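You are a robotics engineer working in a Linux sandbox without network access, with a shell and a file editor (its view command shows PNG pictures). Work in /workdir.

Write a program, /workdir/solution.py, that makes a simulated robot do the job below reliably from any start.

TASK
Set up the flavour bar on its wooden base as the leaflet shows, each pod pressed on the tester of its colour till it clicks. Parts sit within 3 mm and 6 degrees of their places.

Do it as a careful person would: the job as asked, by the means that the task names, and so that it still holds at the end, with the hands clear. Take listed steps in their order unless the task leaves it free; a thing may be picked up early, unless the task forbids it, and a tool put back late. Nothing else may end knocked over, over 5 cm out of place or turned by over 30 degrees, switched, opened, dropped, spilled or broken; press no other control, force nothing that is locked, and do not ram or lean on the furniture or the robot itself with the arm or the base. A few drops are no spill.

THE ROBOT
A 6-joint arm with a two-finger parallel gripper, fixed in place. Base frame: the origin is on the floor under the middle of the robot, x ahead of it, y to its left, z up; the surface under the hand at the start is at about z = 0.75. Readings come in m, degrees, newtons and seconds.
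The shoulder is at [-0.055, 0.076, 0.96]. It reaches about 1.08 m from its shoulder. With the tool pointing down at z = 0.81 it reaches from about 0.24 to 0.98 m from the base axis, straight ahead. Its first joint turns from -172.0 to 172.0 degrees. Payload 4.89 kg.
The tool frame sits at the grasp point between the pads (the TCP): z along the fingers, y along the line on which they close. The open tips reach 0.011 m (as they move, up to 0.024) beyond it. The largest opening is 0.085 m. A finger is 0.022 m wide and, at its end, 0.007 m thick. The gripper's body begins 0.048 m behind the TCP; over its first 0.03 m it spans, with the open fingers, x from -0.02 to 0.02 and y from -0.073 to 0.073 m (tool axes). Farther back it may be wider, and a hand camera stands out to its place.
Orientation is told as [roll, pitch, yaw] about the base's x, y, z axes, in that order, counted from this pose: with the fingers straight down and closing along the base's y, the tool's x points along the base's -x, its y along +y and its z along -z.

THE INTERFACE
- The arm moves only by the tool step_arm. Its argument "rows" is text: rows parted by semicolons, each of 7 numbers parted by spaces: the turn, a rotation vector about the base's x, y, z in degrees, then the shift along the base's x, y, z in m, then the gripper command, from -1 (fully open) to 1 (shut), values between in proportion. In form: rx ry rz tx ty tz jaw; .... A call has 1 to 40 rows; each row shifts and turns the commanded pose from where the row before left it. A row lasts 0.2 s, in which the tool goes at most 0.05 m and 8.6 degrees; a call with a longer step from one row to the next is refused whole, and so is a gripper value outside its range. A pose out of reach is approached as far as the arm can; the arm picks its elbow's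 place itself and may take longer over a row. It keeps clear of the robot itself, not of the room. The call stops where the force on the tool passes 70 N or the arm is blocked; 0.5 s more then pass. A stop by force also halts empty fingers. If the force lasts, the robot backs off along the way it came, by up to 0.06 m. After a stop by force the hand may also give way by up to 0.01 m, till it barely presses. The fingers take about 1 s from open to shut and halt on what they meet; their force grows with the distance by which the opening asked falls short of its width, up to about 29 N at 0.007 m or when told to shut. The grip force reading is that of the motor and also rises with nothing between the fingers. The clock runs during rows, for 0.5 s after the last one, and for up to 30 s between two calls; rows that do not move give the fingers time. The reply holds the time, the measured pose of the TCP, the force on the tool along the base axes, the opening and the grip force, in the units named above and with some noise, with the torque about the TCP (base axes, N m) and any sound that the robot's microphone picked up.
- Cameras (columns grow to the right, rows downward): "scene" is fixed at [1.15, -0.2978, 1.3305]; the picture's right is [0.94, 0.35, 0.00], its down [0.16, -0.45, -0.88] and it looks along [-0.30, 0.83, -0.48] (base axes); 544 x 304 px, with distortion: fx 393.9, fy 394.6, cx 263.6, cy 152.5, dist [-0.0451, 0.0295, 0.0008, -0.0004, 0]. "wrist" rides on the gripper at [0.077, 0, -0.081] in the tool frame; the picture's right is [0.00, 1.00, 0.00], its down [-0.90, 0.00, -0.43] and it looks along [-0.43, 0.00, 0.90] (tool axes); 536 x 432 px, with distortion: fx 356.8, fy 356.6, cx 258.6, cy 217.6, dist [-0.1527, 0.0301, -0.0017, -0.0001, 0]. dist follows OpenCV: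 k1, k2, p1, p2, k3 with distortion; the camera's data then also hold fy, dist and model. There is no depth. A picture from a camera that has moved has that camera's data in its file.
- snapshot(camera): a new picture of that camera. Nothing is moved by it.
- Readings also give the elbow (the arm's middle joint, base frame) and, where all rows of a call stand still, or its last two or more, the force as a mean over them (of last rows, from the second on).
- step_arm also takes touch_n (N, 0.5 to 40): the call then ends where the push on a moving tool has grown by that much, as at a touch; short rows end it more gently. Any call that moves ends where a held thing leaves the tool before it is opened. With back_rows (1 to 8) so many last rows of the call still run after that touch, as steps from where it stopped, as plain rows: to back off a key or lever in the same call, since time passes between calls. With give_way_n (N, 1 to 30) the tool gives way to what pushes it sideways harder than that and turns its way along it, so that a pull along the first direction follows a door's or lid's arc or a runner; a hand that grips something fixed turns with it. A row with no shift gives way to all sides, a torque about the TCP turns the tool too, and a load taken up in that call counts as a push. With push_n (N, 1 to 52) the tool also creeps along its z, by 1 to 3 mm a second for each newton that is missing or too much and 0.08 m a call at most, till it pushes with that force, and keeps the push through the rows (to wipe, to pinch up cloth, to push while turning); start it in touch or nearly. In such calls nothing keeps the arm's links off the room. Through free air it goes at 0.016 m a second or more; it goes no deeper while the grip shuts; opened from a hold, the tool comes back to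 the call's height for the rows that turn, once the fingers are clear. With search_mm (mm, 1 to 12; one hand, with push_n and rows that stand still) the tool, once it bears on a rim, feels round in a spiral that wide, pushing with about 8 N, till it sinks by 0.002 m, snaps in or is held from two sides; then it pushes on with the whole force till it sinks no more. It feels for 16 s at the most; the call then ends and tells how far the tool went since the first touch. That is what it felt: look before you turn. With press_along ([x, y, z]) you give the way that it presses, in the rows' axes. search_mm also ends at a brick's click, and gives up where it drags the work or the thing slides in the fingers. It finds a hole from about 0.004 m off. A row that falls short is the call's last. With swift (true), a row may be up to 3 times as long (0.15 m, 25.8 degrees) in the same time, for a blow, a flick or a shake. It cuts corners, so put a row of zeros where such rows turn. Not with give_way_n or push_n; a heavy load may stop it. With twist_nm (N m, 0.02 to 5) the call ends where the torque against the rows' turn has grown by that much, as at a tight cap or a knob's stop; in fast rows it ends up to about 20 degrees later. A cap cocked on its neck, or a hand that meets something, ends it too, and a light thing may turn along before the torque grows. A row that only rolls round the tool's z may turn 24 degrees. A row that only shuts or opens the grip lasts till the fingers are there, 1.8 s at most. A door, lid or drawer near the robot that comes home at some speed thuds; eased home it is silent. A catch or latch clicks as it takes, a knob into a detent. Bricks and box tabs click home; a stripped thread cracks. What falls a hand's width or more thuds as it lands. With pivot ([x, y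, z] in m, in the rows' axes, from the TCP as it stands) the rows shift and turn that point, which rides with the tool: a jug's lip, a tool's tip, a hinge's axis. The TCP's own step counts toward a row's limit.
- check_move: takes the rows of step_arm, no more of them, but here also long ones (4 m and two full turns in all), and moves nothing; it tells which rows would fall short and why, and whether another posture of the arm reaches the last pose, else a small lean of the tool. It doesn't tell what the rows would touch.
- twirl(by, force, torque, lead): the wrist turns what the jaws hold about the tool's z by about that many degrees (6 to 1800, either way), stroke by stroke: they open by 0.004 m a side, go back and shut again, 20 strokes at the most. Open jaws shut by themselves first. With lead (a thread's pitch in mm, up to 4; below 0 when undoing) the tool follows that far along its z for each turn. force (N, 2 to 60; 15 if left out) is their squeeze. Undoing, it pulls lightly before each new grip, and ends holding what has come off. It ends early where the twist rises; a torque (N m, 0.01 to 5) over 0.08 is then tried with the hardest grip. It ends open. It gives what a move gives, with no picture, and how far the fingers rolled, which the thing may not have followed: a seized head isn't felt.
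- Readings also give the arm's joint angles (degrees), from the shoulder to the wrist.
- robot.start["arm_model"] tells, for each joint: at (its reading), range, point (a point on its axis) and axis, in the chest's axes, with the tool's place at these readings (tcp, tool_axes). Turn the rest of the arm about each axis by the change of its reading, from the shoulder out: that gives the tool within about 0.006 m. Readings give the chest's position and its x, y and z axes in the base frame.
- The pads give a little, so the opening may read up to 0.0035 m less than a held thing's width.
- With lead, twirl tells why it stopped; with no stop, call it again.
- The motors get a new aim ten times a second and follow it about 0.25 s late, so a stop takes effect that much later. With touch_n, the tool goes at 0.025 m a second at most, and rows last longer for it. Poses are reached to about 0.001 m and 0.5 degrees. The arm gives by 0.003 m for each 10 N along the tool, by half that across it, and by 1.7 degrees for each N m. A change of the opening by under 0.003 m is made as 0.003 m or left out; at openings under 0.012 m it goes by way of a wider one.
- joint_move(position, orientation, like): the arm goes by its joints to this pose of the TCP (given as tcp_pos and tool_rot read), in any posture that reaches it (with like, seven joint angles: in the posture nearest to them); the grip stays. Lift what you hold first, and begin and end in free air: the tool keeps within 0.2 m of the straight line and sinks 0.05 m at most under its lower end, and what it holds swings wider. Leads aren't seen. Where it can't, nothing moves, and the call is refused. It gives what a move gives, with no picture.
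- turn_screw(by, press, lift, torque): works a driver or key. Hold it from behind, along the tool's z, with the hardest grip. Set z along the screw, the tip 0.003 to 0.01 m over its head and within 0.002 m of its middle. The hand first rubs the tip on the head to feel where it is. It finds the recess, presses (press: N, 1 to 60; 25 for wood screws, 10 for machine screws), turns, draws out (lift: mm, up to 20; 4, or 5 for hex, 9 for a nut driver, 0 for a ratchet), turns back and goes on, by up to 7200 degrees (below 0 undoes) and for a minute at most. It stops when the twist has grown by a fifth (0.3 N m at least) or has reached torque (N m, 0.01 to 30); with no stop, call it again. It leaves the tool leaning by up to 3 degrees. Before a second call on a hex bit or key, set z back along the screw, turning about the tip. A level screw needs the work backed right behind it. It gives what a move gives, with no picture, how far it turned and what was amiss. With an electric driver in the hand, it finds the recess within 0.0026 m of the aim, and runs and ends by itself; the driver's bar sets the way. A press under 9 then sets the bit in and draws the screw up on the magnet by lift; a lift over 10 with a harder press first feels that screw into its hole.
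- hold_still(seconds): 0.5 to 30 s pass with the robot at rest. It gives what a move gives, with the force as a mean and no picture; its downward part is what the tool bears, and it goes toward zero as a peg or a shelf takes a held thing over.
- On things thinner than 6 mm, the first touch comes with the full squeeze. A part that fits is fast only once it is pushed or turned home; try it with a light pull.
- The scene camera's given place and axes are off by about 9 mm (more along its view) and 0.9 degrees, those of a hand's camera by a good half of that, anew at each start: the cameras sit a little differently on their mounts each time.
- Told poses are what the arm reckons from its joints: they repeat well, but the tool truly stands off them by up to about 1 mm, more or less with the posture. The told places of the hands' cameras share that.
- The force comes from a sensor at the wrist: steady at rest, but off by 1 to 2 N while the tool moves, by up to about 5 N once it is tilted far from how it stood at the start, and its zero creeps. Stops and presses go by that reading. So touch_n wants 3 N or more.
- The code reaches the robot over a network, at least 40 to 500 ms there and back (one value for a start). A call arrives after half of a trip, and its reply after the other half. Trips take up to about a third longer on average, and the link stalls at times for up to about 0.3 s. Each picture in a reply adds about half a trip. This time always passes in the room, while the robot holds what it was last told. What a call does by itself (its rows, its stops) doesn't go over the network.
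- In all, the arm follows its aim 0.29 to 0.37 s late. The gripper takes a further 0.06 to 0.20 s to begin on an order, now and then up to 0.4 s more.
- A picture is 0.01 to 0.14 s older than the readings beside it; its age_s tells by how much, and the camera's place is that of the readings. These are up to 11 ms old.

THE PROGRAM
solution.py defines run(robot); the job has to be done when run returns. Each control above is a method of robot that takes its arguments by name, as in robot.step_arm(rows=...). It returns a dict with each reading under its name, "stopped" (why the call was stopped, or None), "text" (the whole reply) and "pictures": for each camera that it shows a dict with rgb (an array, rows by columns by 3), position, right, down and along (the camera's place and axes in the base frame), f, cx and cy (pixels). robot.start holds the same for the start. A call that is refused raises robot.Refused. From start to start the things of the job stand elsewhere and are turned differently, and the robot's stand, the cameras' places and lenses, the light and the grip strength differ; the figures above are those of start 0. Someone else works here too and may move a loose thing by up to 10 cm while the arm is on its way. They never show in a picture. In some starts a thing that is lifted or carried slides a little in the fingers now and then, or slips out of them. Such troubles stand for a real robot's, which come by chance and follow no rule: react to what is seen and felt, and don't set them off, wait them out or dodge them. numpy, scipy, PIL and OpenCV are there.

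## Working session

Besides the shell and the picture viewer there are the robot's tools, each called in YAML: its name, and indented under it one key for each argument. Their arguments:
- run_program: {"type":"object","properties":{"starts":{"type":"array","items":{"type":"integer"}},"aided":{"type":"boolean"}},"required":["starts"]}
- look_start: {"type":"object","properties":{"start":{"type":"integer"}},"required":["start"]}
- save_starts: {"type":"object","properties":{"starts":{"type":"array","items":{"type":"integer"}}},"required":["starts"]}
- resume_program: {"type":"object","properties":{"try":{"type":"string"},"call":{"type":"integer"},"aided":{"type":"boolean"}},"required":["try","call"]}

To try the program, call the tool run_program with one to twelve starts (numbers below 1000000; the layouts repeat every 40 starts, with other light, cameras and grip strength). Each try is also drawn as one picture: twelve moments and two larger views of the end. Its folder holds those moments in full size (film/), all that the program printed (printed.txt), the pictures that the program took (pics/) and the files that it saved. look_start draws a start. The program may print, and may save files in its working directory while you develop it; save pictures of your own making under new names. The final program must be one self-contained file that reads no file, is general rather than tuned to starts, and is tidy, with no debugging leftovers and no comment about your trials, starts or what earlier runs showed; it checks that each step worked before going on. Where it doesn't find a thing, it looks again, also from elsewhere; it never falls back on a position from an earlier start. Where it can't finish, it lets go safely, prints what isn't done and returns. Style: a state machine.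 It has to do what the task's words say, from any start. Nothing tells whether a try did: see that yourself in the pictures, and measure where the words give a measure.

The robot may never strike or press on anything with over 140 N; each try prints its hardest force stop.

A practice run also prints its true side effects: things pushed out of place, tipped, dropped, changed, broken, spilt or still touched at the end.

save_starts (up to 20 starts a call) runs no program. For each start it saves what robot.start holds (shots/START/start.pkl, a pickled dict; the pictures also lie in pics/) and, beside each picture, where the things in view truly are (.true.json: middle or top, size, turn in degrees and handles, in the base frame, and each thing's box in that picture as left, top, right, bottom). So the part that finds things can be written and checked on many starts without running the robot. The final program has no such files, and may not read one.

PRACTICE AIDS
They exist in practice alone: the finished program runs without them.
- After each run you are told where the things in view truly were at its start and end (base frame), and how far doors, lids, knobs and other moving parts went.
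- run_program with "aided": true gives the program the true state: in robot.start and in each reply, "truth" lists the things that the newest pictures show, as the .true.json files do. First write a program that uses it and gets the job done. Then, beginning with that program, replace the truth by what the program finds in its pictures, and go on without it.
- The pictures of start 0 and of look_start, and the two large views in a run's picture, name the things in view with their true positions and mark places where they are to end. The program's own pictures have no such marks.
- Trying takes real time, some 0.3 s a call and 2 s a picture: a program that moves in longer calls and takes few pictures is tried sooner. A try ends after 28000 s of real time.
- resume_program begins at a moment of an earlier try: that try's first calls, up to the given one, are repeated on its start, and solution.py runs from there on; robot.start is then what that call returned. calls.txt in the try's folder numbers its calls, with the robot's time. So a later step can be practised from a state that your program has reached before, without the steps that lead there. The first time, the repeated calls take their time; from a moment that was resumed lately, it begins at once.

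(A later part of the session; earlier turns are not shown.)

```bash
cd /workdir; cat src/p1_model.py src/p2_plan.py
```

```text
"""Set up the flavour bar: plates, testers, pods, posts and header, in the leaflet's order.

The hand camera is first calibrated on the holes of the wooden base. Every thing is then
kept as a few boxes whose pose is fitted to the pictures; grasps and paths are planned
against these boxes. A state machine (Job) takes each part from look to check.
Lengths are in metres and angles in degrees; a pose is a 4 x 4 matrix.
"""
import itertools
from collections import Counter, namedtuple

import cv2
import numpy as np
from scipy.optimize import least_squares
from scipy.spatial.transform import Rotation

# ------------------------------------------------------------------ poses

UP = np.array([0.0, 0.0, 1.0])
DOWN_TOOL = np.diag([-1.0, 1.0, -1.0, 1.0])


def shift(x, y=None, z=None):
    T = np.eye(4)
    T[:3, 3] = x if y is None else (x, y, z)
    return T


def twist(v):
    """The pose made of a shift v[:3] and a rotation vector v[3:]."""
    T = shift(v[:3])
    T[:3, :3] = cv2.Rodrigues(np.radians(np.asarray(v[3:], float)))[0]
    return T


def untwist(T):
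    return np.r_[T[:3, 3], Rotation.from_matrix(T[:3, :3]).as_rotvec(degrees=True)]


def turn(axis, angle):
    axis = np.eye(3)["xyz".index(axis)] if isinstance(axis, str) else np.asarray(axis)
    return twist(np.r_[0, 0, 0, axis * angle])


def inv(T):
    U = np.eye(4)
    U[:3, :3] = T[:3, :3].T
    U[:3, 3] = -U[:3, :3] @ T[:3, 3]
    return U


def rigid(T):
    """The pose without the rounding errors that pile up in its axes."""
    U = T.copy()
    u, _, vt = np.linalg.svd(T[:3, :3])
    U[:3, :3] = u @ vt
    return U


def apply(T, points):
    return np.asarray(points) @ T[:3, :3].T + T[:3, 3]


def unit(v):
    return v / np.maximum(np.linalg.norm(v, axis=-1, keepdims=True), 1e-12)


def apart(A, B):
    """The distance and the angle between two poses."""
    v = untwist(inv(A) @ B)
    return np.linalg.norm(v[:3]), np.linalg.norm(v[3:])


def heading(direction):
    return np.degrees(np.arctan2(direction[1], direction[0]))


def tilt_of(direction):
    """The angle between a direction and straight up."""
    return np.degrees(np.arccos(np.clip(direction[2], -1, 1)))


# ------------------------------------------------------------------ the kit

TABLE_Z = 0.75
MAT = 0.003
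HOLDERS = ("base", "tester rack", "plate rack")
FLAVOURS = ("tobacco", "menthol", "vanilla", "cherry")  # the leaflet's order, from the left

Box = namedtuple("Box", "centre size look radius")
Socket = namedtuple("Socket", "kind x y z depth mouth")  # z is the height of its mouth


def box(centre, size, look, radius=0.0):
    return Box(np.array(centre) / 1000, np.array(size) / 1000, look, radius / 1000)


def sockets(kind, xs, y, depth, mouth, z=0):
    return [Socket(kind, x / 1000, y / 1000, z / 1000, depth / 1000, (mouth[0] / 1000, mouth[1] / 1000))
            for x in xs]


# The kit's sizes, in millimetres.
BASE_ROW, RACK_ROW = (-78, -26, 26, 78), (-69, -23, 23, 69)
SHAPES = {
    "base": [box((0, 0, -12), (230, 110, 24), "wood")],
    "tester rack": [box((0, -1.9, -9), (189.5, 129.6, 18), "grey")],
    "plate rack": [box((0, 4.5, -9), (189.6, 152, 18), "grey")],
    "plate": [box((0, 0, 0), (39.8, 3.7, 44), "flavour", 0.3)],
    "tester": [box((0, 0, 0), (23.8, 12.9, 78), "flavour", 2.8)],
    "pod": [box((0, 0, -1.75), (23.8, 12.8, 16.5), "flavour", 1.6),
            box((0, 0, 12), (19.8, 8.9, 11), "black", 2.8),
            box((0, 0, -13.5), (18, 7.6, 8), "black", 0.3)],
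    "post": [box((0, 0, 0), (17.9, 14, 155), "grey", 0.5)],
    "header": [box((0, 0, 0), (170, 3.8, 60), "white", 0.3)],
}
SOCKETS = {
    "base": sockets("plate", BASE_ROW, -40, 12, (41.2, 5))
    + sockets("tester", BASE_ROW, -2, 17, (25.2, 14.2))
    + sockets("post", (-88, 88), 38.2, 19, (19.2, 15.2))
    + sockets("header", (0,), 38.2, 40, (171, 5), z=136),
    "tester rack": sockets("tester", RACK_ROW, 30, 14, (25.8, 14.8))
    + sockets("pod", RACK_ROW, -37, 8, (19.6, 9.6)),
    "plate rack": sockets("plate", RACK_ROW, -51.5, 13, (41.7, 5.2))
    + sockets("post", (-45, 45), -0.3, 14, (19.9, 15.9))
    + sockets("header", (0,), 58.7, 13, (171.7, 5.2)),
    "tester": sockets("pod", (0,), 0, 8, (19, 9.3), z=39),
}


class Thing:
    """A part or a holder. Its pose is kept relative to what carries it."""

    def __init__(self, kind, flavour=None):
        self.kind, self.flavour = kind, flavour
        self.name = f"{flavour} {kind}" if flavour else kind
        self.boxes = [b._replace(look=flavour or b.look) if b.look == "flavour" else b
                      for b in SHAPES.get(kind, [])]
        self.sockets = SOCKETS.get(kind, [])
        self.size = 2 * np.max([abs(b.centre) + b.size / 2 for b in self.boxes] + [np.zeros(3)], 0)
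        self.holder = self.socket = self.local = None

    @property
    def known(self):
        return self.local is not None and (self.holder is None or self.holder.known)

    @property
    def pose(self):
        return self.local if self.holder is None else self.holder.pose @ self.local

    @pose.setter
    def pose(self, T):
        self.local = rigid(T if self.holder is None else inv(self.holder.pose) @ T)

    def put(self, local, holder=None, socket=None):
        self.local, self.holder, self.socket = None if local is None else rigid(local), holder, socket

    def seat(self, socket):
        """The pose, in the holder's frame, of this part when it is home in a socket."""
        return shift(socket.x, socket.y, socket.z - socket.depth + self.size[2] / 2)

    @property
    def root(self):
        return self if self.holder is None else self.holder.root

    def rides_on(self, other):
        return self is other or (self.holder is not None and self.holder.rides_on(other))

    def solids(self, T=None):
        T = self.pose if T is None else T
        return [(T @ shift(b.centre), b.size / 2) for b in self.boxes]

    def lowest(self, T=None):
        """The height of its lowest corner."""
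        return min(P[2, 3] - abs(P[2, :3]) @ half for P, half in self.solids(T))


# ------------------------------------------------------------------ the robot's body

MAX_OPENING = 0.085
CAMERA_AT = np.array([0.077, 0.0, -0.081])
CAMERA_ALONG = unit(np.array([-0.43, 0.0, 0.903]))


def tip_reach(opening):
    """How far the fingertips stand beyond the TCP; they swing forward as they shut."""
    return np.sqrt(0.05715 ** 2 - (opening / 2 - 0.0055) ** 2) - 0.0325


def hand_solids(opening):
    """The hand as boxes in the tool frame: eight for the fingers, then the body."""
    w, e = opening / 2, tip_reach(opening)
    spans = []
    for x, y0, y1, z0, z1 in ((0.011, w, w + 0.008, e - 0.016, e),
                              (0.011, w, w + 0.013, e - 0.038, e - 0.016),
                              (0.0195, w, w + 0.028, e - 0.05, e - 0.038),
                              (0.0195, min(w, 0.012), w + 0.035, e - 0.066, e - 0.05)):
        spans += [(-x, x, y0, y1, z0, z1), (-x, x, -y1, -y0, z0, z1)]
    half_span = 0.062 + 0.012 * opening / MAX_OPENING
    spans += [(-0.02, 0.02, -half_span, half_span, -0.095, -0.042),
              (-0.039, 0.039, -0.039, 0.039, -0.15, -0.062),
              (0.03, 0.108, -0.028, 0.028, -0.125, -0.06)]
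    spans = np.array(spans).reshape(-1, 3, 2)
    return [(shift(s.mean(1)), (s[:, 1] - s[:, 0]) / 2) for s in spans]


def stack(solids):
    if not solids:
        return np.zeros((0, 4, 4)), np.zeros((0, 3))
    return np.array([s[0] for s in solids]), np.array([s[1] for s in solids])


def box_gap(A, a_half, B, b_half, far=0.04):
    """The least gap between any box of one set and any of another (separating axes)."""
    if not len(A) or not len(B):
        return far
    extent_a = np.einsum("nij,nj->ni", abs(A[:, :3, :3]), a_half)
    extent_b = np.einsum("nij,nj->ni", abs(B[:, :3, :3]), b_half)
    rough = abs(A[:, None, :3, 3] - B[None, :, :3, 3]) - extent_a[:, None] - extent_b[None]
    i, j = np.nonzero(rough.max(-1) < far)
    if not len(i):
        return far
    Ra, Rb = A[i, :3, :3].transpose(0, 2, 1), B[j, :3, :3].transpose(0, 2, 1)
    crossed = np.cross(Ra[:, :, None], Rb[:, None]).reshape(-1, 9, 3)
    axes = unit(np.concatenate([Ra, Rb, crossed], 1))
    gaps = (abs(axes @ (A[i, :3, 3] - B[j, :3, 3])[..., None])
            - abs(axes @ A[i, :3, :3]) @ a_half[i][..., None]
            - abs(axes @ B[j, :3, :3]) @ b_half[j][..., None])
    return min(far, gaps.max(1).min())


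class Kinematics:
    """The arm's posture for tool poses, from the link lengths in the robot's own model."""

    def __init__(self, start):
        model, chest = start["arm_model"], np.array(start["chest position"])
        points, axes = np.array(model["point"]) + chest, np.array(model["axis"])
        tcp = np.array(model["tcp"]) + chest

        def across(v, axis):
            return np.linalg.norm(np.cross(v, axis))

        self.shoulder = points[0]
        self.upper = across(points[3] - points[1], axes[1])
        self.fore = across(points[4] - points[3], axes[1])
        self.tool = abs((tcp - points[5]) @ axes[6])
        wrist = tcp - self.tool * axes[6]
        self.side = (wrist - self.shoulder) @ axes[1]
        self.link = across(wrist - points[4], axes[1])
        self.roll_limit = model["range"][6][1] - 4

    def posture(self, tools):
        """For each pose: the reach to spare, the last joint's angle and points along the arm."""
        z = tools[:, :3, 2]
        wrist = tools[:, :3, 3] - self.tool * z
        w = wrist - self.shoulder
        radius = np.maximum(np.hypot(w[:, 0], w[:, 1]), self.side + 1e-3)
        q = np.arctan2(w[:, 1], w[:, 0]) - np.arcsin(self.side / radius)
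        left = np.stack([-np.sin(q), np.cos(q), 0 * q], -1)
        across = np.cross(z, left)
        link = unit(across)
        knuckle = wrist - self.link * link
        forearm_end = knuckle - self.side * left
        span = forearm_end - self.shoulder
        d = np.linalg.norm(span, axis=1)
        spare = np.minimum(self.upper + self.fore - d, d - 0.25)
        spare = np.where(np.linalg.norm(across, axis=1) > 0.3, spare, -1.0)
        x = -tools[:, :3, 0]
        roll = np.degrees(np.arctan2(-(np.cross(x, link) * z).sum(1), (x * link).sum(1)))
        along = (d ** 2 + self.upper ** 2 - self.fore ** 2) / (2 * d)
        rise = np.sqrt(np.maximum(self.upper ** 2 - along ** 2, 0))
        elbow = self.shoulder + unit(span) * along[:, None] + np.cross(unit(span), left) * rise[:, None]
        chain = [wrist + 0.08 * z, wrist + 0.04 * z, wrist, knuckle + 0.05 * link, knuckle,
                 knuckle - 0.045 * link, knuckle - 0.07 * left, forearm_end, forearm_end - 0.03 * left]
        chain += [forearm_end + (elbow - forearm_end) * k for k in np.arange(0.15, 1, 0.14)]
        radii = np.array([0.045] * 2 + [0.055] * 7 + [0.045] * 7)
        return spare, roll, np.stack(chain, 1), radii

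    def spare(self, tools):
        """The least reach to spare along a run of poses; below zero it can't be followed."""
        spare, roll, _, _ = self.posture(np.asarray(tools))
        if abs(roll).max() > self.roll_limit or abs(np.diff(roll)).max(initial=0) > 90:
            return -1.0
        return spare.min()


# ------------------------------------------------------------------ planning

Grasp = namedtuple("Grasp", "cost local width lean")  # local: the tool in the part's frame
Plan = namedtuple("Plan", "grasp opening goal cost")


class Goal(namedtuple("Goal", "holder socket local depth cost")):
    """A place for a part: in a socket, depth deep, or lying on the holder (the table if None)."""

    @property
    def pose(self):
        return self.local if self.holder is None else self.holder.pose @ self.local


HOVER = 0.011
STAND_OFF = 0.022
DRAG = 0.025
LEAST_OPENING = 0.0125
GRIP_DEPTH = {"plate": 0.02, "tester": 0.026, "pod": 0.0135, "post": 0.03, "header": 0.018}


def line(A, B, step=0.012):
    """Poses on the straight way from A to B, both included."""
    d = B[:3, 3] - A[:3, 3]
    spin = untwist(B @ inv(A))[3:]
    n = int(max(1, np.ceil(np.linalg.norm(d) / step), np.ceil(np.linalg.norm(spin) / 5)))
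    return [shift(A[:3, 3] + d * k / n) @ twist(np.r_[0, 0, 0, spin * k / n]) @ shift(-A[:3, 3]) @ A
            for k in range(n + 1)]


def to_coords(T):
    """A tool pose as position, tilt and yaw; the yaw is unwrapped to suit the last joint."""
    z = T[:3, 2]
    tilt = unit(np.cross(-UP, z)) * tilt_of(-z)
    level = twist(np.r_[0, 0, 0, -tilt]) @ T @ DOWN_TOOL
    ahead = np.degrees(np.arctan2(T[1, 3], T[0, 3])) - 8
    yaw = ahead + (np.degrees(np.arctan2(level[1, 0], level[0, 0])) - ahead + 180) % 360 - 180
    return np.r_[T[:3, 3], tilt[:2], yaw]


def from_coords(c):
    return twist(np.r_[c[:5], 0]) @ turn("z", c[5]) @ DOWN_TOOL


def stride(a, b, step=0.04, angle=8.0):
    """How many steps the way between two sets of coordinates takes."""
    return max(np.linalg.norm(b[:3] - a[:3]) / step,
               (np.linalg.norm(b[3:5] - a[3:5]) + abs(b[5] - a[5])) / angle)


def sweep(a, b, step=0.04, angle=8.0):
    n = int(max(1, np.ceil(stride(a, b, step, angle))))
    return [from_coords(a + (b - a) * k / n) for k in range(n + 1)]


def leaning(part, lean):
    """The part's pose when it is tipped within the play of its socket."""
    foot = shift(0, 0, -part.size[2] / 2 + 0.006)
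    return part.pose @ foot @ twist(np.r_[0, 0, 0, lean]) @ inv(foot)


def way_out(tool):
    """The direction in which the open hand comes to a part and leaves it."""
    return UP if abs(tool[2, 1]) < 0.5 else -tool[:3, 2]


def grasps(part):
    """All ways to take the part as it stands or lies."""
    R = part.pose[:3, :3]
    vertical = int(abs(R[2]).argmax())
    up = np.eye(3)[vertical] * np.sign(R[2, vertical])
    stands = vertical == 2
    pad = np.stack(np.meshgrid(np.linspace(-0.01, 0.01, 6), np.arange(0.001, 0.037, 0.002)), -1)
    found = []
    for closing in {0, 1, 2} - {vertical}:
        width = part.size[closing]
        in_a_row = part.kind == "plate" and closing == 0 and part.socket is not None
        if width > 0.07 or in_a_row:
            continue
        lengthwise = 3 - vertical - closing
        along = np.eye(3)[lengthwise]
        face = part.boxes[-1] if closing == 2 else part.boxes[0]
        length, height = face.size[lengthwise], face.size[vertical]
        room = length / 2 - (0.008 if stands else 0.001)
        offsets = np.linspace(-room, room, 15 if length > 0.1 else 5) if room > 0.005 else [0.0]
        if stands:
            depth = GRIP_DEPTH[part.kind]
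        else:
            depth = min(0.02, (height + part.size[vertical]) / 2 - 0.001)
        thin_side = closing == 1 and part.kind in ("tester", "pod", "post")
        leans = (0, -2, 2, -4, 4) if part.socket is not None and closing == 1 else (0,)
        for pitch, offset in itertools.product(range(-70, 71, 5 if length > 0.1 else 10), offsets):
            pitch = pitch + (0 if stands or abs(pitch) < 25 else 5 * np.sign(pitch))
            s, c = np.sin(np.radians(pitch)), np.cos(np.radians(pitch))
            z = s * along - c * up
            sink = depth - 0.011 * abs(s) * (not stands or part.kind == "pod")
            bite = min(sink, height / 2) if not stands else sink / 2
            tip = face.centre + up * (height / 2 - sink) + along * (offset + min(bite * s / c, 0.012 * s, key=abs))
            tip[closing] = 0.0
            points = tip + pad[..., :1] * (c * along + s * up) - pad[..., 1:] * z - face.centre
            area = ((abs(points @ along) < length / 2) & (abs(points @ up) < height / 2)).sum() * 7.3
            most = min(length, 0.022) * min(depth, height) * 1e6
            if area < 0.3 * most:
                continue
            for side, lean in itertools.product((1, -1), leans):
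                y = np.eye(3)[closing] * side
                G = shift(tip - z * tip_reach(width))
                G[:3, :3] = np.c_[np.cross(y, z), y, z]
                cost = (12 * abs(offset) + 1.5 * max(0, 1 - area / most) + 0.25 * abs(lean)
                        + 1.0 * thin_side + 0.5 * (closing == 2))
                found.append(Grasp(cost, G, width, tuple(along * lean)))
    return found


class Planner:
    """Chooses grasps, views and paths that the arm can reach and that touch nothing."""

    def __init__(self, kinematics, things):
        self.kin, self.things = kinematics, things

    def obstacles(self, without=()):
        return stack([s for t in self.things if t.known and not any(t.rides_on(w) for w in without)
                      for s in t.solids()])

    def gap(self, tools, opening, obstacles, load=(), floor=TABLE_Z + MAT):
        """The least clearance of hand, load and arm along a run of tool poses."""
        tools = np.asarray(tools)
        local, half = stack(hand_solids(opening) + list(load))
        boxes = tools[:, None] @ local
        low = boxes[..., 2, 3] - (abs(boxes[..., 2, :3]) * half).sum(-1)
        low[:, 8:11] -= 0.02
        low[:, :4] += TABLE_Z + MAT - floor
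        gap = min(low.min() - TABLE_Z - MAT,
                  box_gap(boxes.reshape(-1, 4, 4), np.tile(half, (len(tools), 1)), *obstacles))
        _, _, chain, radii = self.kin.posture(tools)
        gap = min(gap, (chain[..., 2] - radii).min() - TABLE_Z - 0.05)
        B, b_half = obstacles
        if len(B):
            inside = np.einsum("pkmi,mij->pkmj", chain[:, :, None] - B[:, :3, 3], B[:, :3, :3])
            distance = np.linalg.norm(np.maximum(abs(inside) - b_half, 0), axis=-1)
            gap = min(gap, (distance - radii[:, None]).min())
        return gap

    def path(self, start, goal, opening, held=None):
        """Legs (runs of poses) from start to goal, or None."""
        obstacles = self.obstacles([held] if held else [])
        load = held.solids(held.local) if held else ()
        a, b = to_coords(start), to_coords(goal)
        ends = [self.gap([T], opening, obstacles, load) for T in (start, goal)]
        reach = min(self.kin.spare([start]), self.kin.spare([goal]), 0.003) - 0.0005
        tried = {}

        def free(p, q):
            key = (p.tobytes(), q.tobytes())
            if key not in tried:
                tools = np.array(sweep(p, q, 0.012, 4))
                need = np.full(len(tools), 0.02)
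                for end, room in zip((start, goal), ends):
                    away = np.linalg.norm(tools[:, :3, 3] - end[:3, 3], axis=1)
                    need = np.minimum(need, room - 0.002 + 0.25 * np.maximum(away - 0.04, 0))
                levels = np.floor(need / 0.003).astype(int)
                tried[key] = self.kin.spare(tools) > reach and all(
                    self.gap(tools[levels == k], opening, obstacles, load) > need[levels == k].min()
                    for k in np.unique(levels))
            return tried[key]

        def vias(c):
            inward = -unit(np.r_[c[:2] - self.kin.shoulder[:2], 0])
            moves = [UP * rise + inward * back
                     for rise in (0.02, 0.05, 0.09, 0.14, 0.2) for back in (0, 0.03, 0.08, 0.16)]
            moves += [inward * back + np.cross(UP, inward) * aside + UP * rise
                      for back in (0.08, 0.2) for aside in (-0.08, 0, 0.08) for rise in (0, 0.03, 0.1)]
            return [c] + [c + np.r_[m, 0, 0, 0] for m in moves]

        def length(route):
            return sum(stride(p, q) + 2 * (p is not q) for p, q in zip(route, route[1:]))

        firsts = [p for p in vias(a) if p is a or self.kin.spare([from_coords(p)]) > reach]
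        lasts = [q for q in vias(b) if q is b or self.kin.spare([from_coords(q)]) > reach]
        routes = sorted(([a, p, q, b] for p in firsts for q in lasts), key=length)
        for raised in (False, True):
            for route in routes:
                if raised:
                    middle = (route[1] + route[2]) / 2
                    middle[:2] *= 0.55 / np.linalg.norm(middle[:2])
                    middle[2] = 1.1
                    route = route[:2] + [middle] + route[2:]
                legs = [(p, q) for p, q in zip(route, route[1:]) if p is not q]
                if all(free(*leg) for leg in [legs[0], legs[-1]] + legs[1:-1]):
                    return [sweep(*leg) for leg in legs]
        return None

    def views(self, target, distance, opening, held, yaws, pitches):
        """Tool poses, in order of merit, from which the hand camera sees a point."""
        obstacles = self.obstacles([held] if held else [])
        load = held.solids(held.local) if held else ()
        ahead = np.degrees(np.arctan2(target[1], target[0]))
        for more, pitch, yaw in itertools.product((0, 0.04, 0.08, 0.14), pitches, yaws):
            T = turn("z", ahead + yaw) @ turn("y", pitch) @ DOWN_TOOL
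            ray = unit(CAMERA_ALONG + (0.12, 0, 0))
            T[:3, 3] = target - T[:3, :3] @ (CAMERA_AT + ray * (distance + more))
            if self.kin.spare([T]) > 0.01 and self.gap([T], opening, obstacles, load) > 0.025:
                yield T

    def stand_off(self, part, T, tool, opening):
        """How far the open hand must back away to be well clear of the part at pose T."""
        local, half = stack(hand_solids(opening)[:2])
        out = way_out(tool)
        tips = tool @ local
        nearest = (tips[:, :3, 3] @ out - (abs(out @ tips[:, :3, :3]) * half).sum(-1)).min()
        return T[:3, 3] @ out + abs(out @ T[:3, :3]) @ part.size / 2 - nearest + STAND_OFF

    def handling(self, part, T, grasp, opening, depth, obstacles):
        """The clearance and the spare reach of the hand at a part, down to it and up from it."""
        tool = T @ grasp.local
        out = way_out(tool)
        away = shift(out * self.stand_off(part, T, tool, opening)) @ tool
        lifted = shift((T[:3, 2] if depth else UP) * (depth + HOVER + 0.004)) @ tool
        spare = self.kin.spare([tool, away, lifted])
        if spare < 0.001:
            return -1.0, spare
        floor = min(part.lowest(T), TABLE_Z + MAT) - 0.004
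        run = line(tool, away)
        palm, palm_half = stack(hand_solids(opening)[6:])
        return min(self.gap(run, opening, obstacles, floor=floor),
                   self.gap(line(tool, lifted), grasp.width, obstacles, floor=floor),
                   box_gap(tool @ palm[2:], palm_half[2:], *stack(part.solids(T)))), spare

    def plan(self, part, goals, barred=()):
        """The best grasp with which the part can be taken and set at one of the goals."""
        obstacles = self.obstacles([part])
        depth = part.socket.depth if part.socket else 0.0
        usable = [g for g in grasps(part)
                  if not any(np.less(apart(g.local, b.local), (0.006, 15)).all() for b in barred)]
        if not usable or not goals:
            return None
        leans = {lean: leaning(part, lean) for lean in {g.lean for g in usable}}
        local = np.array([g.local for g in usable])

        def posture_cost(tools):
            spare, roll, _, _ = self.kin.posture(tools)
            tilt = np.degrees(np.arccos(np.clip(-tools[:, 2, 2], -1, 1)))
            cost = (tilt / 45) ** 2 + 0.01 * tilt + 0.3 * (roll / 150) ** 4
            return np.where((spare < 0.001) | (abs(roll) > self.kin.roll_limit - 4) | (tilt > 95), np.inf, cost)

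        taking = [g.cost for g in usable] + posture_cost(np.array([leans[g.lean] for g in usable]) @ local)
        costs = np.array([taking + posture_cost(goal.pose @ local) + goal.cost for goal in goals])
        best, best_cost, picks = None, np.inf, {}
        for j, k in zip(*np.unravel_index(np.argsort(costs, axis=None), costs.shape)):
            if costs[j, k] >= best_cost:
                break
            grasp, goal = usable[k], goals[j]
            for margin in (0.012, 0.006):
                opening = max(grasp.width + margin, LEAST_OPENING)
                if (k, margin) not in picks:
                    picks[k, margin] = self.handling(part, leans[grasp.lean], grasp, opening, depth, obstacles)
                gap, spare = picks[k, margin]
                if gap > 0.001:
                    gap, spare = np.minimum((gap, spare), self.handling(
                        part, goal.pose, grasp, opening, goal.depth, obstacles))
                cost = (costs[j, k] + 0.4 * (margin < 0.01) + 400 * max(0, 0.005 - gap)
                        + 200 * max(0, 0.01 - spare))
                if gap > 0.001 and cost < best_cost:
                    best, best_cost = Plan(grasp, opening, goal, cost), cost
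        return best

    def pushing(self, part, spot, axis, travel):
        """A pose of the shut fingertips on a spot of the part, free to go on by travel."""
        obstacles = self.obstacles([part])
        inward = unit(np.r_[spot[:2] - self.kin.shoulder[:2], 0])
        upright = turn(unit(np.cross(UP, axis)), tilt_of(axis))
        own_yaw = np.degrees(np.arctan2(part.pose[1, 0], part.pose[0, 0]))
        ahead = np.degrees(np.arctan2(spot[1], spot[0]))
        yaws = sorted(own_yaw + np.arange(0, 360, 45), key=lambda a: (a - own_yaw) % 90 * 9 + abs((a - ahead + 180) % 360 - 180))
        for tilt, yaw in itertools.product((0, 4, 8, 15), yaws):
            T = shift(spot) @ turn(np.cross(inward, UP), tilt) @ upright @ turn("z", yaw) @ DOWN_TOOL
            T = T @ shift(0, 0, -tip_reach(0))
            run = line(shift(axis * STAND_OFF / 2) @ T, T) + line(T, shift(travel) @ T)
            if self.kin.spare(run) > 0.004 and self.gap(run, 0.0, obstacles) > 0.002:
                return T
        return None

    def drags(self, part):
        """Level shifts that take a lying part away from its neighbours, the best first."""
        obstacles = self.obstacles([part])

        def room(move):
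            return box_gap(*stack(part.solids(shift(move + UP * MAT) @ part.pose)), *obstacles)

        moves = [apply(turn("z", a), (DRAG, 0, 0)) for a in range(0, 360, 15)]
        free = [m for m in moves if min(room(m * k) for k in (0.15, 0.3, 0.6)) > room(0 * m) - 0.0005]
        return sorted(free, key=lambda m: -room(m))
```

```bash
cd /workdir; cat src/p6_job.py
```

```text
# ------------------------------------------------------------------ the job

ORDER = ("plate", "tester", "pod", "post", "header")
MOST_TRIES = 9
MOST_SECONDS = 3000
SURVEY_BEARINGS = (35, 15, 55, -10, 80, -40)
CALIBRATION_VIEWS = (((-110, -80, -50), (0, 10, -10)), ((-30, 0), (-25, -15)),
                     ((30, 0), (25, 15, 5, -5)), ((110, 80, 50), (-15, 0, 10)))  # yaws, pitches
AROUND = (((0, -25, 25), (10, 0, -10)), ((60, 40, 20), (-10, 0, -20)), ((-60, -40, -20), (-10, 0, -20)))
PROBES = np.array([(0, 0), (1, 0), (-1, 0), (0, 1), (0, -1), (2, 0), (-2, 0),
                   (1, 1), (-1, 1), (1, -1), (-1, -1)]) * (0.0015, 0.0012)
TOUCH = 4.0
STOP = 4.0  # what it costs to put a part down on the way and take it anew


class Job:
    """The state machine. Each state is a method that returns the next state."""

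    def __init__(self, robot):
        self.arm, self.scene = Arm(robot), Scene()
        self.planner = Planner(Kinematics(robot.start), self.scene.things)
        base, parts = self.scene.base, self.scene.parts
        self.places = {}
        for kind in ORDER:
            seats = ([(t, t.sockets[0]) for t in parts if t.kind == "tester"] if kind == "pod"
                     else [(base, s) for s in base.sockets if s.kind == kind])
            self.places.update(zip([p for p in parts if p.kind == kind], seats))
        self.done, self.clicked = set(), set()
        self.tries, self.presses, self.drags = Counter(), Counter(), Counter()
        self.barred, self.shunned = ({part: [] for part in parts} for _ in range(2))
        self.last_seen, self.felt = {}, {}
        self.part = self.plan = self.goal = self.origin = self.views = None
        self.resume = self.survey
        self.reviews = self.misses = 0

    def run(self):
        state = self.survey
        while state is not None:
            try:
                state = state()
            except (Trouble, self.arm.robot.Refused) as trouble:
                print(f"{self.part.name if self.part else 'looking round'}: {trouble}")
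                state = None if state == self.retire else self.recover
        missing = [part.name for part in self.scene.parts if part not in self.done]
        print("Not done: " + ", ".join(missing) if missing else "The flavour bar is set up.")

    # ---- helpers

    @property
    def held(self):
        return self.part if self.part is not None and self.part.holder is self.scene.hand else None

    def at_home(self, part):
        return (part.holder, part.socket) == self.places[part]

    def lose(self, part):
        """Forget a part's pose, and that of what it carries, but not where to look first."""
        for thing in [t for t in self.scene.parts if t.known and t.rides_on(part)][::-1]:
            self.last_seen[thing] = thing.pose[:3, 3]
            self.done.discard(thing)
            thing.put(None)

    def look(self):
        self.scene.hand.put(self.arm.pose)
        return self.arm.snapshot(self.scene.lens)

    def go(self, poses):
        """Go to the first of the poses to which there is a free way."""
        for pose in itertools.islice(poses, 6):
            legs = self.planner.path(self.arm.aim, pose, self.arm.opening, self.held)
            if legs is not None:
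                return self.arm.travel(legs)
        raise Trouble("there is no free way")

    def look_at(self, point, distance, yaws=(0, -25, 25), pitches=(10, 0, -10, -20, -30, -40)):
        wanted = self.planner.views(point, distance, self.arm.opening, self.held, yaws, pitches)
        others = self.planner.views(point, distance, self.arm.opening, self.held, (0, -40, 40), range(10, -60, -10))
        self.go(itertools.chain(itertools.islice(wanted, 3), others))
        return self.look()

    def find_holder(self, holder):
        """Look at the base or a rack, from farther and from the sides if it has been moved."""
        for distance, yaws in ((0.28, (0, -25, 25)), (0.42, (0, -25, 25)), (0.35, (50, 25)), (0.35, (-50, -25))):
            view = self.look_at(holder.pose[:3, 3], distance, yaws)
            if self.scene.track(view, holder):
                return view
        raise Trouble(f"the {holder.name} is not to be seen")

    def find_room(self):
        """A bare spot of the table in front of the base."""
        centre = self.scene.base.pose[:3, 3] * (1, 1, 0)
        centre = centre - 0.24 * unit(centre) + UP * TABLE_Z
        for yaws, pitches in AROUND:
            spot, room = bare_spot(self.look_at(centre, 0.4, yaws, pitches), self.scene.things, centre)
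            if room > min(self.part.size.max() / 2 + 0.03, 0.08):
                return spot
        raise Trouble("there is no room on the table")

    def homes(self, part):
        """The part's place on the bar; turned round, or leaning for the sake of reach, at a cost."""
        holder, socket = self.places[part]
        seat = part.seat(socket)
        goals = []
        for flip in (0, 180):
            cost = 0.0 if not flip or part.kind in ("pod", "post") else 3.0
            goals.append(Goal(holder, socket, seat @ turn("z", flip), socket.depth, cost))
            if part.kind == "header":
                depth = 0.016
                foot = shift(0, 0, depth / 2 - part.size[2] / 2)
                goals += [Goal(holder, socket, seat @ shift(0, 0, socket.depth - depth) @ foot @ turn("x", lean)
                               @ inv(foot) @ turn("z", flip), depth, cost + 2.0) for lean in (-3, 3)]
        return goals

    def rack_stops(self, part):
        """The free sockets of the racks in which a loose part can be stood, to be taken from above."""
        free = self.scene.free_sockets(part.kind, self.scene.racks) if part.socket is None else []
        return [Goal(rack, socket, part.seat(socket) @ turn("z", flip), socket.depth, STOP)
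                for rack, socket in free for flip in (0, 180)]

    def table_stops(self, part, spot):
        """The ways to lay a part on a spot of the table from which it can then be stood up."""
        lying, goals = part.pose, []
        on_edge = abs(lying[2, 0]) > 0.7 and part.size[1] > 0.01
        for yaw in range(0, 360, 45):
            R = turn("z", heading(spot) + yaw) @ turn("x", 90) @ turn("z", 90 * on_edge)
            part.pose = T = shift(spot - UP * part.lowest(R)) @ R
            onward = self.planner.plan(part, self.homes(part) + self.rack_stops(part))
            if onward is not None:
                goals += [Goal(None, None, T @ turn("z", flip), 0.0, STOP + onward.cost) for flip in (0, 180)]
        part.pose = lying
        return goals

    def target(self):
        """The pose at which the held part is to end; the header goes by the posts as they stand."""
        base = self.scene.base
        posts = sorted((t for t in self.scene.riders(base) if t.kind == "post"), key=lambda t: t.socket.x)
        if self.part.kind != "header" or self.goal.holder is not base:
            return self.goal.pose
        left, right = (apply(t.local, UP * t.size[2] / 2) for t in posts)
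        mouth = shift(self.goal.socket.x, self.goal.socket.y, self.goal.socket.z)
        return base.pose @ shift((left + right) / 2) @ turn("z", heading(right - left)) @ inv(mouth) @ self.goal.local

    def way_in(self):
        """The tool's pose with the held part at its goal, and the direction from which it comes."""
        T = self.target()
        return T @ inv(self.part.local), T[:3, 2] if self.goal.socket else UP

    def short(self):
        """How far the held part still is from its goal."""
        home, axis = self.way_in()
        return axis @ (self.arm.pose[:3, 3] - home[:3, 3])

    @property
    def slipped(self):
        return self.arm.opening < 0.4 * self.plan.grasp.width

    def check_grip(self):
        if self.slipped:
            raise Trouble("it has slipped out of the fingers")

    # ---- states: looking round

    def survey(self):
        holders = [self.scene.base] + self.scene.racks
        for bearing in SURVEY_BEARINGS:
            point = apply(turn("z", bearing), (0.8, 0, TABLE_Z))
            view = self.look_at(point, 0.48 + 0.04 * (self.tries[None] % 3))
            for holder in holders:
                if not holder.known:
                    self.scene.discover(view, holder, point, 0.42)
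            if all(holder.known for holder in holders):
                self.resume = self.calibrate
                return self.calibrate
        raise Trouble("the base and the racks were not all found")

    def calibrate(self):
        scene, base = self.scene, self.scene.base
        views, poses = [], []
        for distance, yaws, pitches in [(0.4, (0, -25, 25), (10, 0, -10))] + [(0.24, *v) for v in CALIBRATION_VIEWS]:
            view = self.look_at(base.pose[:3, 3], distance + 0.01 * self.tries[None], yaws, pitches)
            if not scene.refine([view], base, GUESSED) and not scene.discover(view, base, base.pose[:2, 3], 0.13):
                base.put(None)
                self.resume = self.survey
                raise Trouble("the base is not where it was seen")
            views.append(view)
            poses.append(base.pose)
        poses = calibrate(views, poses, base, scene.things)
        if max(apart(T, base.pose)[0] for T in poses) > 0.002:
            scene.lens.mount = np.zeros(6)
            base.pose = poses[-1]
            raise Trouble("the views of the base do not agree")
        self.resume = self.take_stock
        return self.take_stock

    def take_stock(self):
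        for rack in self.scene.racks:
            try:
                self.scene.take_stock(self.find_holder(rack), rack)
            except Trouble:
                rack.put(None)
                self.resume = self.survey
                raise
        self.resume = self.next_part
        return self.next_part

    # ---- states: finding a part

    def next_part(self):
        def ready(part):
            if part.kind == "header":
                return all(p in self.done for p in self.scene.parts if p.kind == "post")
            return part.kind != "pod" or self.places[part][0] in self.done

        left = [p for p in self.scene.parts if p not in self.done and self.tries[p] < MOST_TRIES and ready(p)]
        self.part = min(left, key=lambda p: (ORDER.index(p.kind), self.tries[p] // 3, p.socket is None), default=None)
        if self.arm.reply["clock"] > MOST_SECONDS:
            return self.retire
        if self.part is None:
            return self.review
        return self.locate if self.part.socket else self.inspect if self.part.known else self.search

    def locate(self):
        """Make sure of a part that should stand in a socket."""
        part = self.part
        view = self.find_holder(part.root)
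        for closer in AROUND[1:] + (None,):
            if self.scene.refine_socketed([view], part, RELEASED if self.at_home(part) else SOCKETED):
                return self.judge if self.at_home(part) else self.choose_grasp
            if closer:
                view = self.look_at(part.pose[:3, 3], 0.18 + part.size.max(), *closer)
        self.lose(part)
        raise Trouble("it is not in its socket")

    def search(self):
        """Look round from three sides: where the part was last, then round the racks and the base."""
        part, scene = self.part, self.scene
        points = [self.last_seen[part]] if part in self.last_seen else []
        points += [holder.pose[:3, 3] for holder in scene.racks + [scene.base]]
        wider = 0.04 * (self.tries[part] % 3)
        for point in points:
            point = np.r_[point[:2], TABLE_Z + 0.4 * part.size[2]]
            views = [self.look_at(point, 0.31 + wider + 0.4 * part.size.max(), *side) for side in AROUND]
            for holder in scene.racks + [scene.base]:
                scene.confirm(max(views, key=lambda v: v.within(v.project(holder.pose[:3, 3]), 60)), holder)
            for other in scene.parts:
                if not other.known and other.kind == part.kind:
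                    scene.seek(views, other, self.shunned[other])
            if part.known:
                return self.inspect if part.socket is None else self.judge if self.at_home(part) else self.choose_grasp
        self.shunned[part].clear()
        self.tries[part] += 2
        raise Trouble("it is not to be seen")

    def inspect(self):
        """Measure a loose part from near by."""
        part, before = self.part, self.part.pose
        centre, distance = before[:3, 3], 0.14 + part.size.max()
        views = [self.look_at(centre, distance, (25, 0), (20, 10, 0, -10)),
                 self.look_at(centre, distance, (-50, -25), (-10, -20))]
        if self.scene.turn_right(views, part).score < SEEN + 0.05:
            self.shunned[part].append(before)
            self.lose(part)
            raise Trouble("it is not where it was seen")
        return self.choose_grasp

    # ---- states: taking a part

    def choose_grasp(self):
        part = self.part
        self.plan = self.planner.plan(part, self.homes(part) + self.rack_stops(part), self.barred[part])
        if self.plan is None and part.socket is not None:
            self.barred[part].clear()
            raise Trouble("there is no way to take it")
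        return self.choose_stop if self.plan is None else self.approach

    def choose_stop(self):
        """A loose part can't be stood up as it lies: plan to lay it better first."""
        part = self.part
        self.plan = self.planner.plan(part, self.table_stops(part, self.find_room()), self.barred[part])
        return self.drag if self.plan is None else self.approach

    def drag(self):
        """Draw a lying part out from its neighbours with a fingertip."""
        part, arm = self.part, self.arm
        top = part.pose @ shift(part.boxes[0].centre)
        vertical = abs(top[2, :3]).argmax()
        spot = top[:3, 3] + UP * part.boxes[0].size[vertical] / 2
        self.barred[part].clear()
        ways = [(move, self.planner.pushing(part, spot, UP, move)) for move in self.planner.drags(part)]
        ways = [way for way in ways if way[1] is not None]
        if not ways or vertical == 2:
            raise Trouble("there is no room to take it")
        move, tool = ways[3 * self.drags[part] % len(ways)]
        self.drags[part] += 1
        arm.set_opening(0.0)
        self.go([shift(UP * STAND_OFF) @ tool])
        if not self.scene.refine([self.look()], part, LYING):
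            raise Trouble("it is not where it was seen")
        arm.feel(shift(UP * -0.006) @ tool, TOUCH)
        arm.push([arm.aim] * 4 + line(arm.aim, shift(move) @ arm.aim, 0.003), 5.0, -UP)
        arm.glide(shift(UP * STAND_OFF) @ arm.aim)
        self.tries[part] += 1
        self.lose(part)
        return self.next_part

    def approach(self):
        part, plan, scene = self.part, self.plan, self.scene
        before = part.pose
        tool = leaning(part, plan.grasp.lean) @ plan.grasp.local
        self.arm.set_opening(plan.opening)
        self.go([shift(way_out(tool) * self.planner.stand_off(part, before, tool, plan.opening)) @ tool])
        views = [self.look()]
        if part.socket is not None:
            seen = scene.confirm(views[0], part.root) and scene.refine_socketed(views, part)
        else:
            seen = scene.refine(views, part, STILL, shift(before[:3, 3]))
        if not seen and part.socket is None:
            self.barred[part].append(plan.grasp)
            self.lose(part)
        if not seen or not np.less(apart(before, part.pose), (0.004, 6)).all():
            raise Trouble("it is no longer where it was")
        return self.grasp

    def grasp(self):
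        part, grasp, arm = self.part, self.plan.grasp, self.arm
        tool = leaning(part, grasp.lean) @ grasp.local
        out = way_out(tool)
        arm.glide(shift(out * (out @ (arm.aim[:3, 3] - tool[:3, 3]) - STAND_OFF / 2)) @ tool)
        if arm.feel(tool, 5.0) and apart(arm.pose, tool)[0] > 0.0035:
            self.barred[part].append(grasp)
            raise Trouble("the fingers met something")
        arm.set_opening(0.0)
        if not max(0.0015, grasp.width - 0.0036) < arm.opening < grasp.width + 0.002:
            self.barred[part].append(grasp)
            if part.socket is None and self.slipped:
                self.shunned[part].append(part.pose)
                self.lose(part)
            arm.set_opening(self.plan.opening)
            raise Trouble("the fingers did not close on it")
        depth = part.socket.depth if part.socket else 0.0
        axis = (tool @ inv(grasp.local))[:3, 2] if part.socket else UP
        self.origin = Goal(part.holder, part.socket, part.local, depth, 20.0)
        self.misses = self.presses[part] = 0
        self.felt.pop(part, None)
        self.shunned[part].clear()
        short = untwist(inv(arm.aim) @ tool) * (1, 0, 1, 0, 1, 0)
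        self.scene.hand.put(arm.aim)
        part.put(twist(short) @ inv(grasp.local), self.scene.hand)
        arm.glide(shift(axis * (depth + HOVER + 0.004)) @ arm.aim, 0.006)
        return self.carry

    # ---- states: setting a part

    def carry(self):
        part, planner = self.part, self.planner
        self.check_grip()
        goals = [self.origin]
        if self.misses < 3:
            goals = [self.plan.goal] + self.homes(part) + goals
        grasp = self.plan.grasp._replace(local=inv(part.local))
        obstacles = planner.obstacles([part])
        self.goal = next((g for g in goals if planner.handling(
            part, g.pose, grasp, self.plan.opening, g.depth, obstacles)[0] > -0.001), self.origin)
        self.views = []
        if self.goal.holder is not None:
            home, axis = self.way_in()
            inward = -unit(np.r_[home[:2, 3], 0])
            lookouts = [shift(axis * (self.goal.depth + HOVER + rise) + inward * back) @ home
                        for rise, back in ((0.07, 0), (0.07, 0.03), (0.04, 0.02), (0.05, 0.06), (0.02, 0.03), (0, 0))]
            self.go(T for T in lookouts if planner.kin.spare([T]) > 0.001)
            self.check_grip()
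            self.views = [self.look()]
            root = self.goal.holder.root
            before = root.pose
            self.scene.refine_held(self.views[0], part, self.misses > 0)
            if not self.scene.confirm(self.views[0], root):
                self.find_holder(root)
            if apart(before, root.pose)[0] > 0.01:
                raise Trouble(f"the {root.name} has been moved")
        return self.aim

    def aim(self):
        part, goal, scene = self.part, self.goal, self.scene
        for _ in range(4):
            home, axis = self.way_in()
            self.go([shift(axis * (goal.depth + HOVER)) @ home])
            self.check_grip()
            view = self.look()
            scene.refine_held(view, part, self.misses > 0)
            if goal.holder is not None:
                if not scene.confirm(view, goal.holder.root) and self.misses == 0:
                    raise Trouble(f"the {goal.holder.root.name} is no longer where it was")
                for support in scene.riders(goal.holder.root):
                    if support is goal.holder or (support.kind, part.kind) == ("post", "header"):
                        scene.refine_socketed(self.views + [view], support)
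            if np.less(apart(home, self.way_in()[0]), (0.002, 1.5)).all():
                break
        return self.lay if goal.socket is None else self.insert

    def lay(self):
        self.arm.feel(shift(-0.008 * UP) @ self.way_in()[0], TOUCH)
        self.check_grip()
        return self.release

    def insert(self):
        """Feel the part into its socket; where it meets the rim, try a little to each side."""
        arm, depth = self.arm, self.goal.depth
        home, axis = self.way_in()
        across = unit(home[:3, 1] - axis * (axis @ home[:3, 1]))
        beyond = 0.006 if depth >= self.goal.socket.depth else 0.0
        rim, clear = depth, depth + HOVER - 0.003
        arm.heard = ""
        for a, b in PROBES:
            aside = a * np.cross(across, axis) + b * across
            arm.glide(shift(aside + axis * clear) @ home)
            end = shift(aside - axis * beyond) @ home
            touched = arm.feel(end, TOUCH)
            self.check_grip()
            if self.short() < rim - min(0.0035, 0.4 * depth):
                break
            rim, clear = max(depth, self.short() - 0.001), self.short() + 0.005
            arm.glide(shift(axis * 0.005) @ arm.aim)
        else:
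            raise Trouble("it does not go in")
        for force in (8.0, 14.0):
            if touched and self.short() > rim - depth + 0.003:
                touched = arm.feel(end, force)
        if self.short() > 0.005:
            self.scene.refine_held(self.look(), self.part, True)
            astray = np.linalg.norm(np.cross(axis, (arm.pose @ self.part.local @ inv(self.target()))[:3, :3] @ axis))
            if self.short() > max(0.005, depth - 0.007) or astray > 0.06:
                arm.glide(shift(axis * (depth + HOVER - self.short())) @ arm.aim, 0.006)
                raise Trouble("it sticks on the way in")
        return self.release

    def release(self):
        part, goal, arm = self.part, self.goal, self.arm
        pose = arm.aim @ part.local
        arm.set_opening(self.plan.opening)
        part.put(goal.local if goal.socket else pose, goal.holder, goal.socket)
        if "snap" in arm.heard and self.at_home(part):
            self.clicked.add(part)
        away = self.planner.stand_off(part, pose, arm.aim, self.plan.opening)
        arm.glide(shift(way_out(arm.aim) * away) @ arm.aim, 0.008)
        if not self.at_home(part):
            self.tries[part] += 1
            self.barred[part].clear()
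            return self.next_part
        return self.check

    def check(self):
        views = [self.look()]
        self.scene.confirm(views[0], self.scene.base)
        return self.judge if self.scene.refine_socketed(views, self.part, RELEASED) else self.locate

    def judge(self):
        part = self.part
        proud = self.felt.get(part, part.local[2, 3] - part.seat(part.socket)[2, 3])
        silent = part.kind == "pod" and part not in self.clicked
        if (silent or proud > 0.002) and self.presses[part] < 2:
            return self.press
        if proud > 0.003:
            self.presses[part] = 0
            raise Trouble("it does not go home")
        self.done.add(part)
        return self.next_part

    def press(self):
        """Push the part home with the shut fingertips, a pod till it clicks, and feel how high it stands."""
        part, arm = self.part, self.arm
        self.presses[part] += 1
        axis = part.holder.pose[:3, 2]
        top = apply(part.pose, UP * part.size[2] / 2)
        proud = part.local[2, 3] - part.seat(part.socket)[2, 3]
        tool = self.planner.pushing(part, top, axis, -0.004 * axis)
        if tool is None:
            raise Trouble("its top can't be reached")
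        arm.set_opening(0.0)
        self.go([shift(axis * STAND_OFF) @ tool])
        arm.heard = ""
        end = shift(-(0.008 + max(proud, 0)) * axis) @ tool
        if not arm.feel(end, TOUCH):
            raise Trouble("the fingertips missed it")
        for force in (15.0, 28.0, 40.0, 52.0) if part.kind == "pod" else (8.0 * self.presses[part],):
            arm.push([arm.aim] * 8, force, -axis)
            if "snap" in arm.heard:
                self.clicked.add(part)
                break
        arm.glide(shift(axis * 0.016) @ arm.aim)
        arm.feel(end, TOUCH)
        self.felt[part] = proud + axis @ (arm.pose[:3, 3] - tool[:3, 3]) - 0.001
        arm.glide(shift(axis * STAND_OFF) @ tool)
        return self.check

    # ---- states: trouble and the end

    def recover(self):
        """Back away, with the part if it is still in the fingers, and take up the job again."""
        part, arm = self.part, self.arm
        self.tries[part] += 1
        self.misses += 1
        self.scene.hand.put(arm.pose)
        out = UP if self.held else way_out(arm.aim)
        for rise in (0.05, 0.03, 0.015):
            if self.planner.kin.spare([shift(out * rise) @ arm.aim]) > 0:
                arm.follow(line(arm.aim, shift(out * rise) @ arm.aim)[1:])
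                break
        if self.held and self.slipped:
            self.lose(part)
            return self.search
        if self.held:
            return self.carry if self.misses < 6 else self.set_down
        if part is None and self.tries[None] >= MOST_TRIES:
            return self.retire
        return self.resume

    def set_down(self):
        """Lower the part over bare table, or where it is if that fails, till it touches, and let go."""
        part, arm = self.part, self.arm
        if self.misses < 8:
            spot = self.find_room()
            self.go(shift(spot + UP * rise - T[:3, 3]) @ T for rise in (0.2, 0.26)
                    for T in (arm.aim, turn("z", heading(spot)) @ DOWN_TOOL))
        self.scene.hand.put(arm.pose)
        arm.feel(shift(UP * (TABLE_Z - part.lowest() - 0.01)) @ arm.aim, TOUCH)
        self.lose(part)
        arm.set_opening(self.plan.opening)
        raise Trouble("it was set down")

    def review(self):
        """Look over the whole bar once more, and go back to what is not seen in its place."""
        scene = self.scene
        self.reviews += 1
        self.find_holder(scene.base)
        centre = scene.base.pose[:3, 3] + UP * 0.06
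        views = [self.look_at(centre, 0.3, yaws, (-20, -10, -30)) for yaws in ((45, 25), (-45, -25))]
        doubtful = {part for part in self.done
                    if not any(scene.refine_socketed([view], part, RELEASED) for view in views)}
        if doubtful and self.reviews < 3:
            self.done -= doubtful
            return self.next_part
        return self.retire

    def retire(self):
        if self.scene.base.known:
            self.look_at(self.scene.base.pose[:3, 3], 0.4)


def run(robot):
    Job(robot).run()
```

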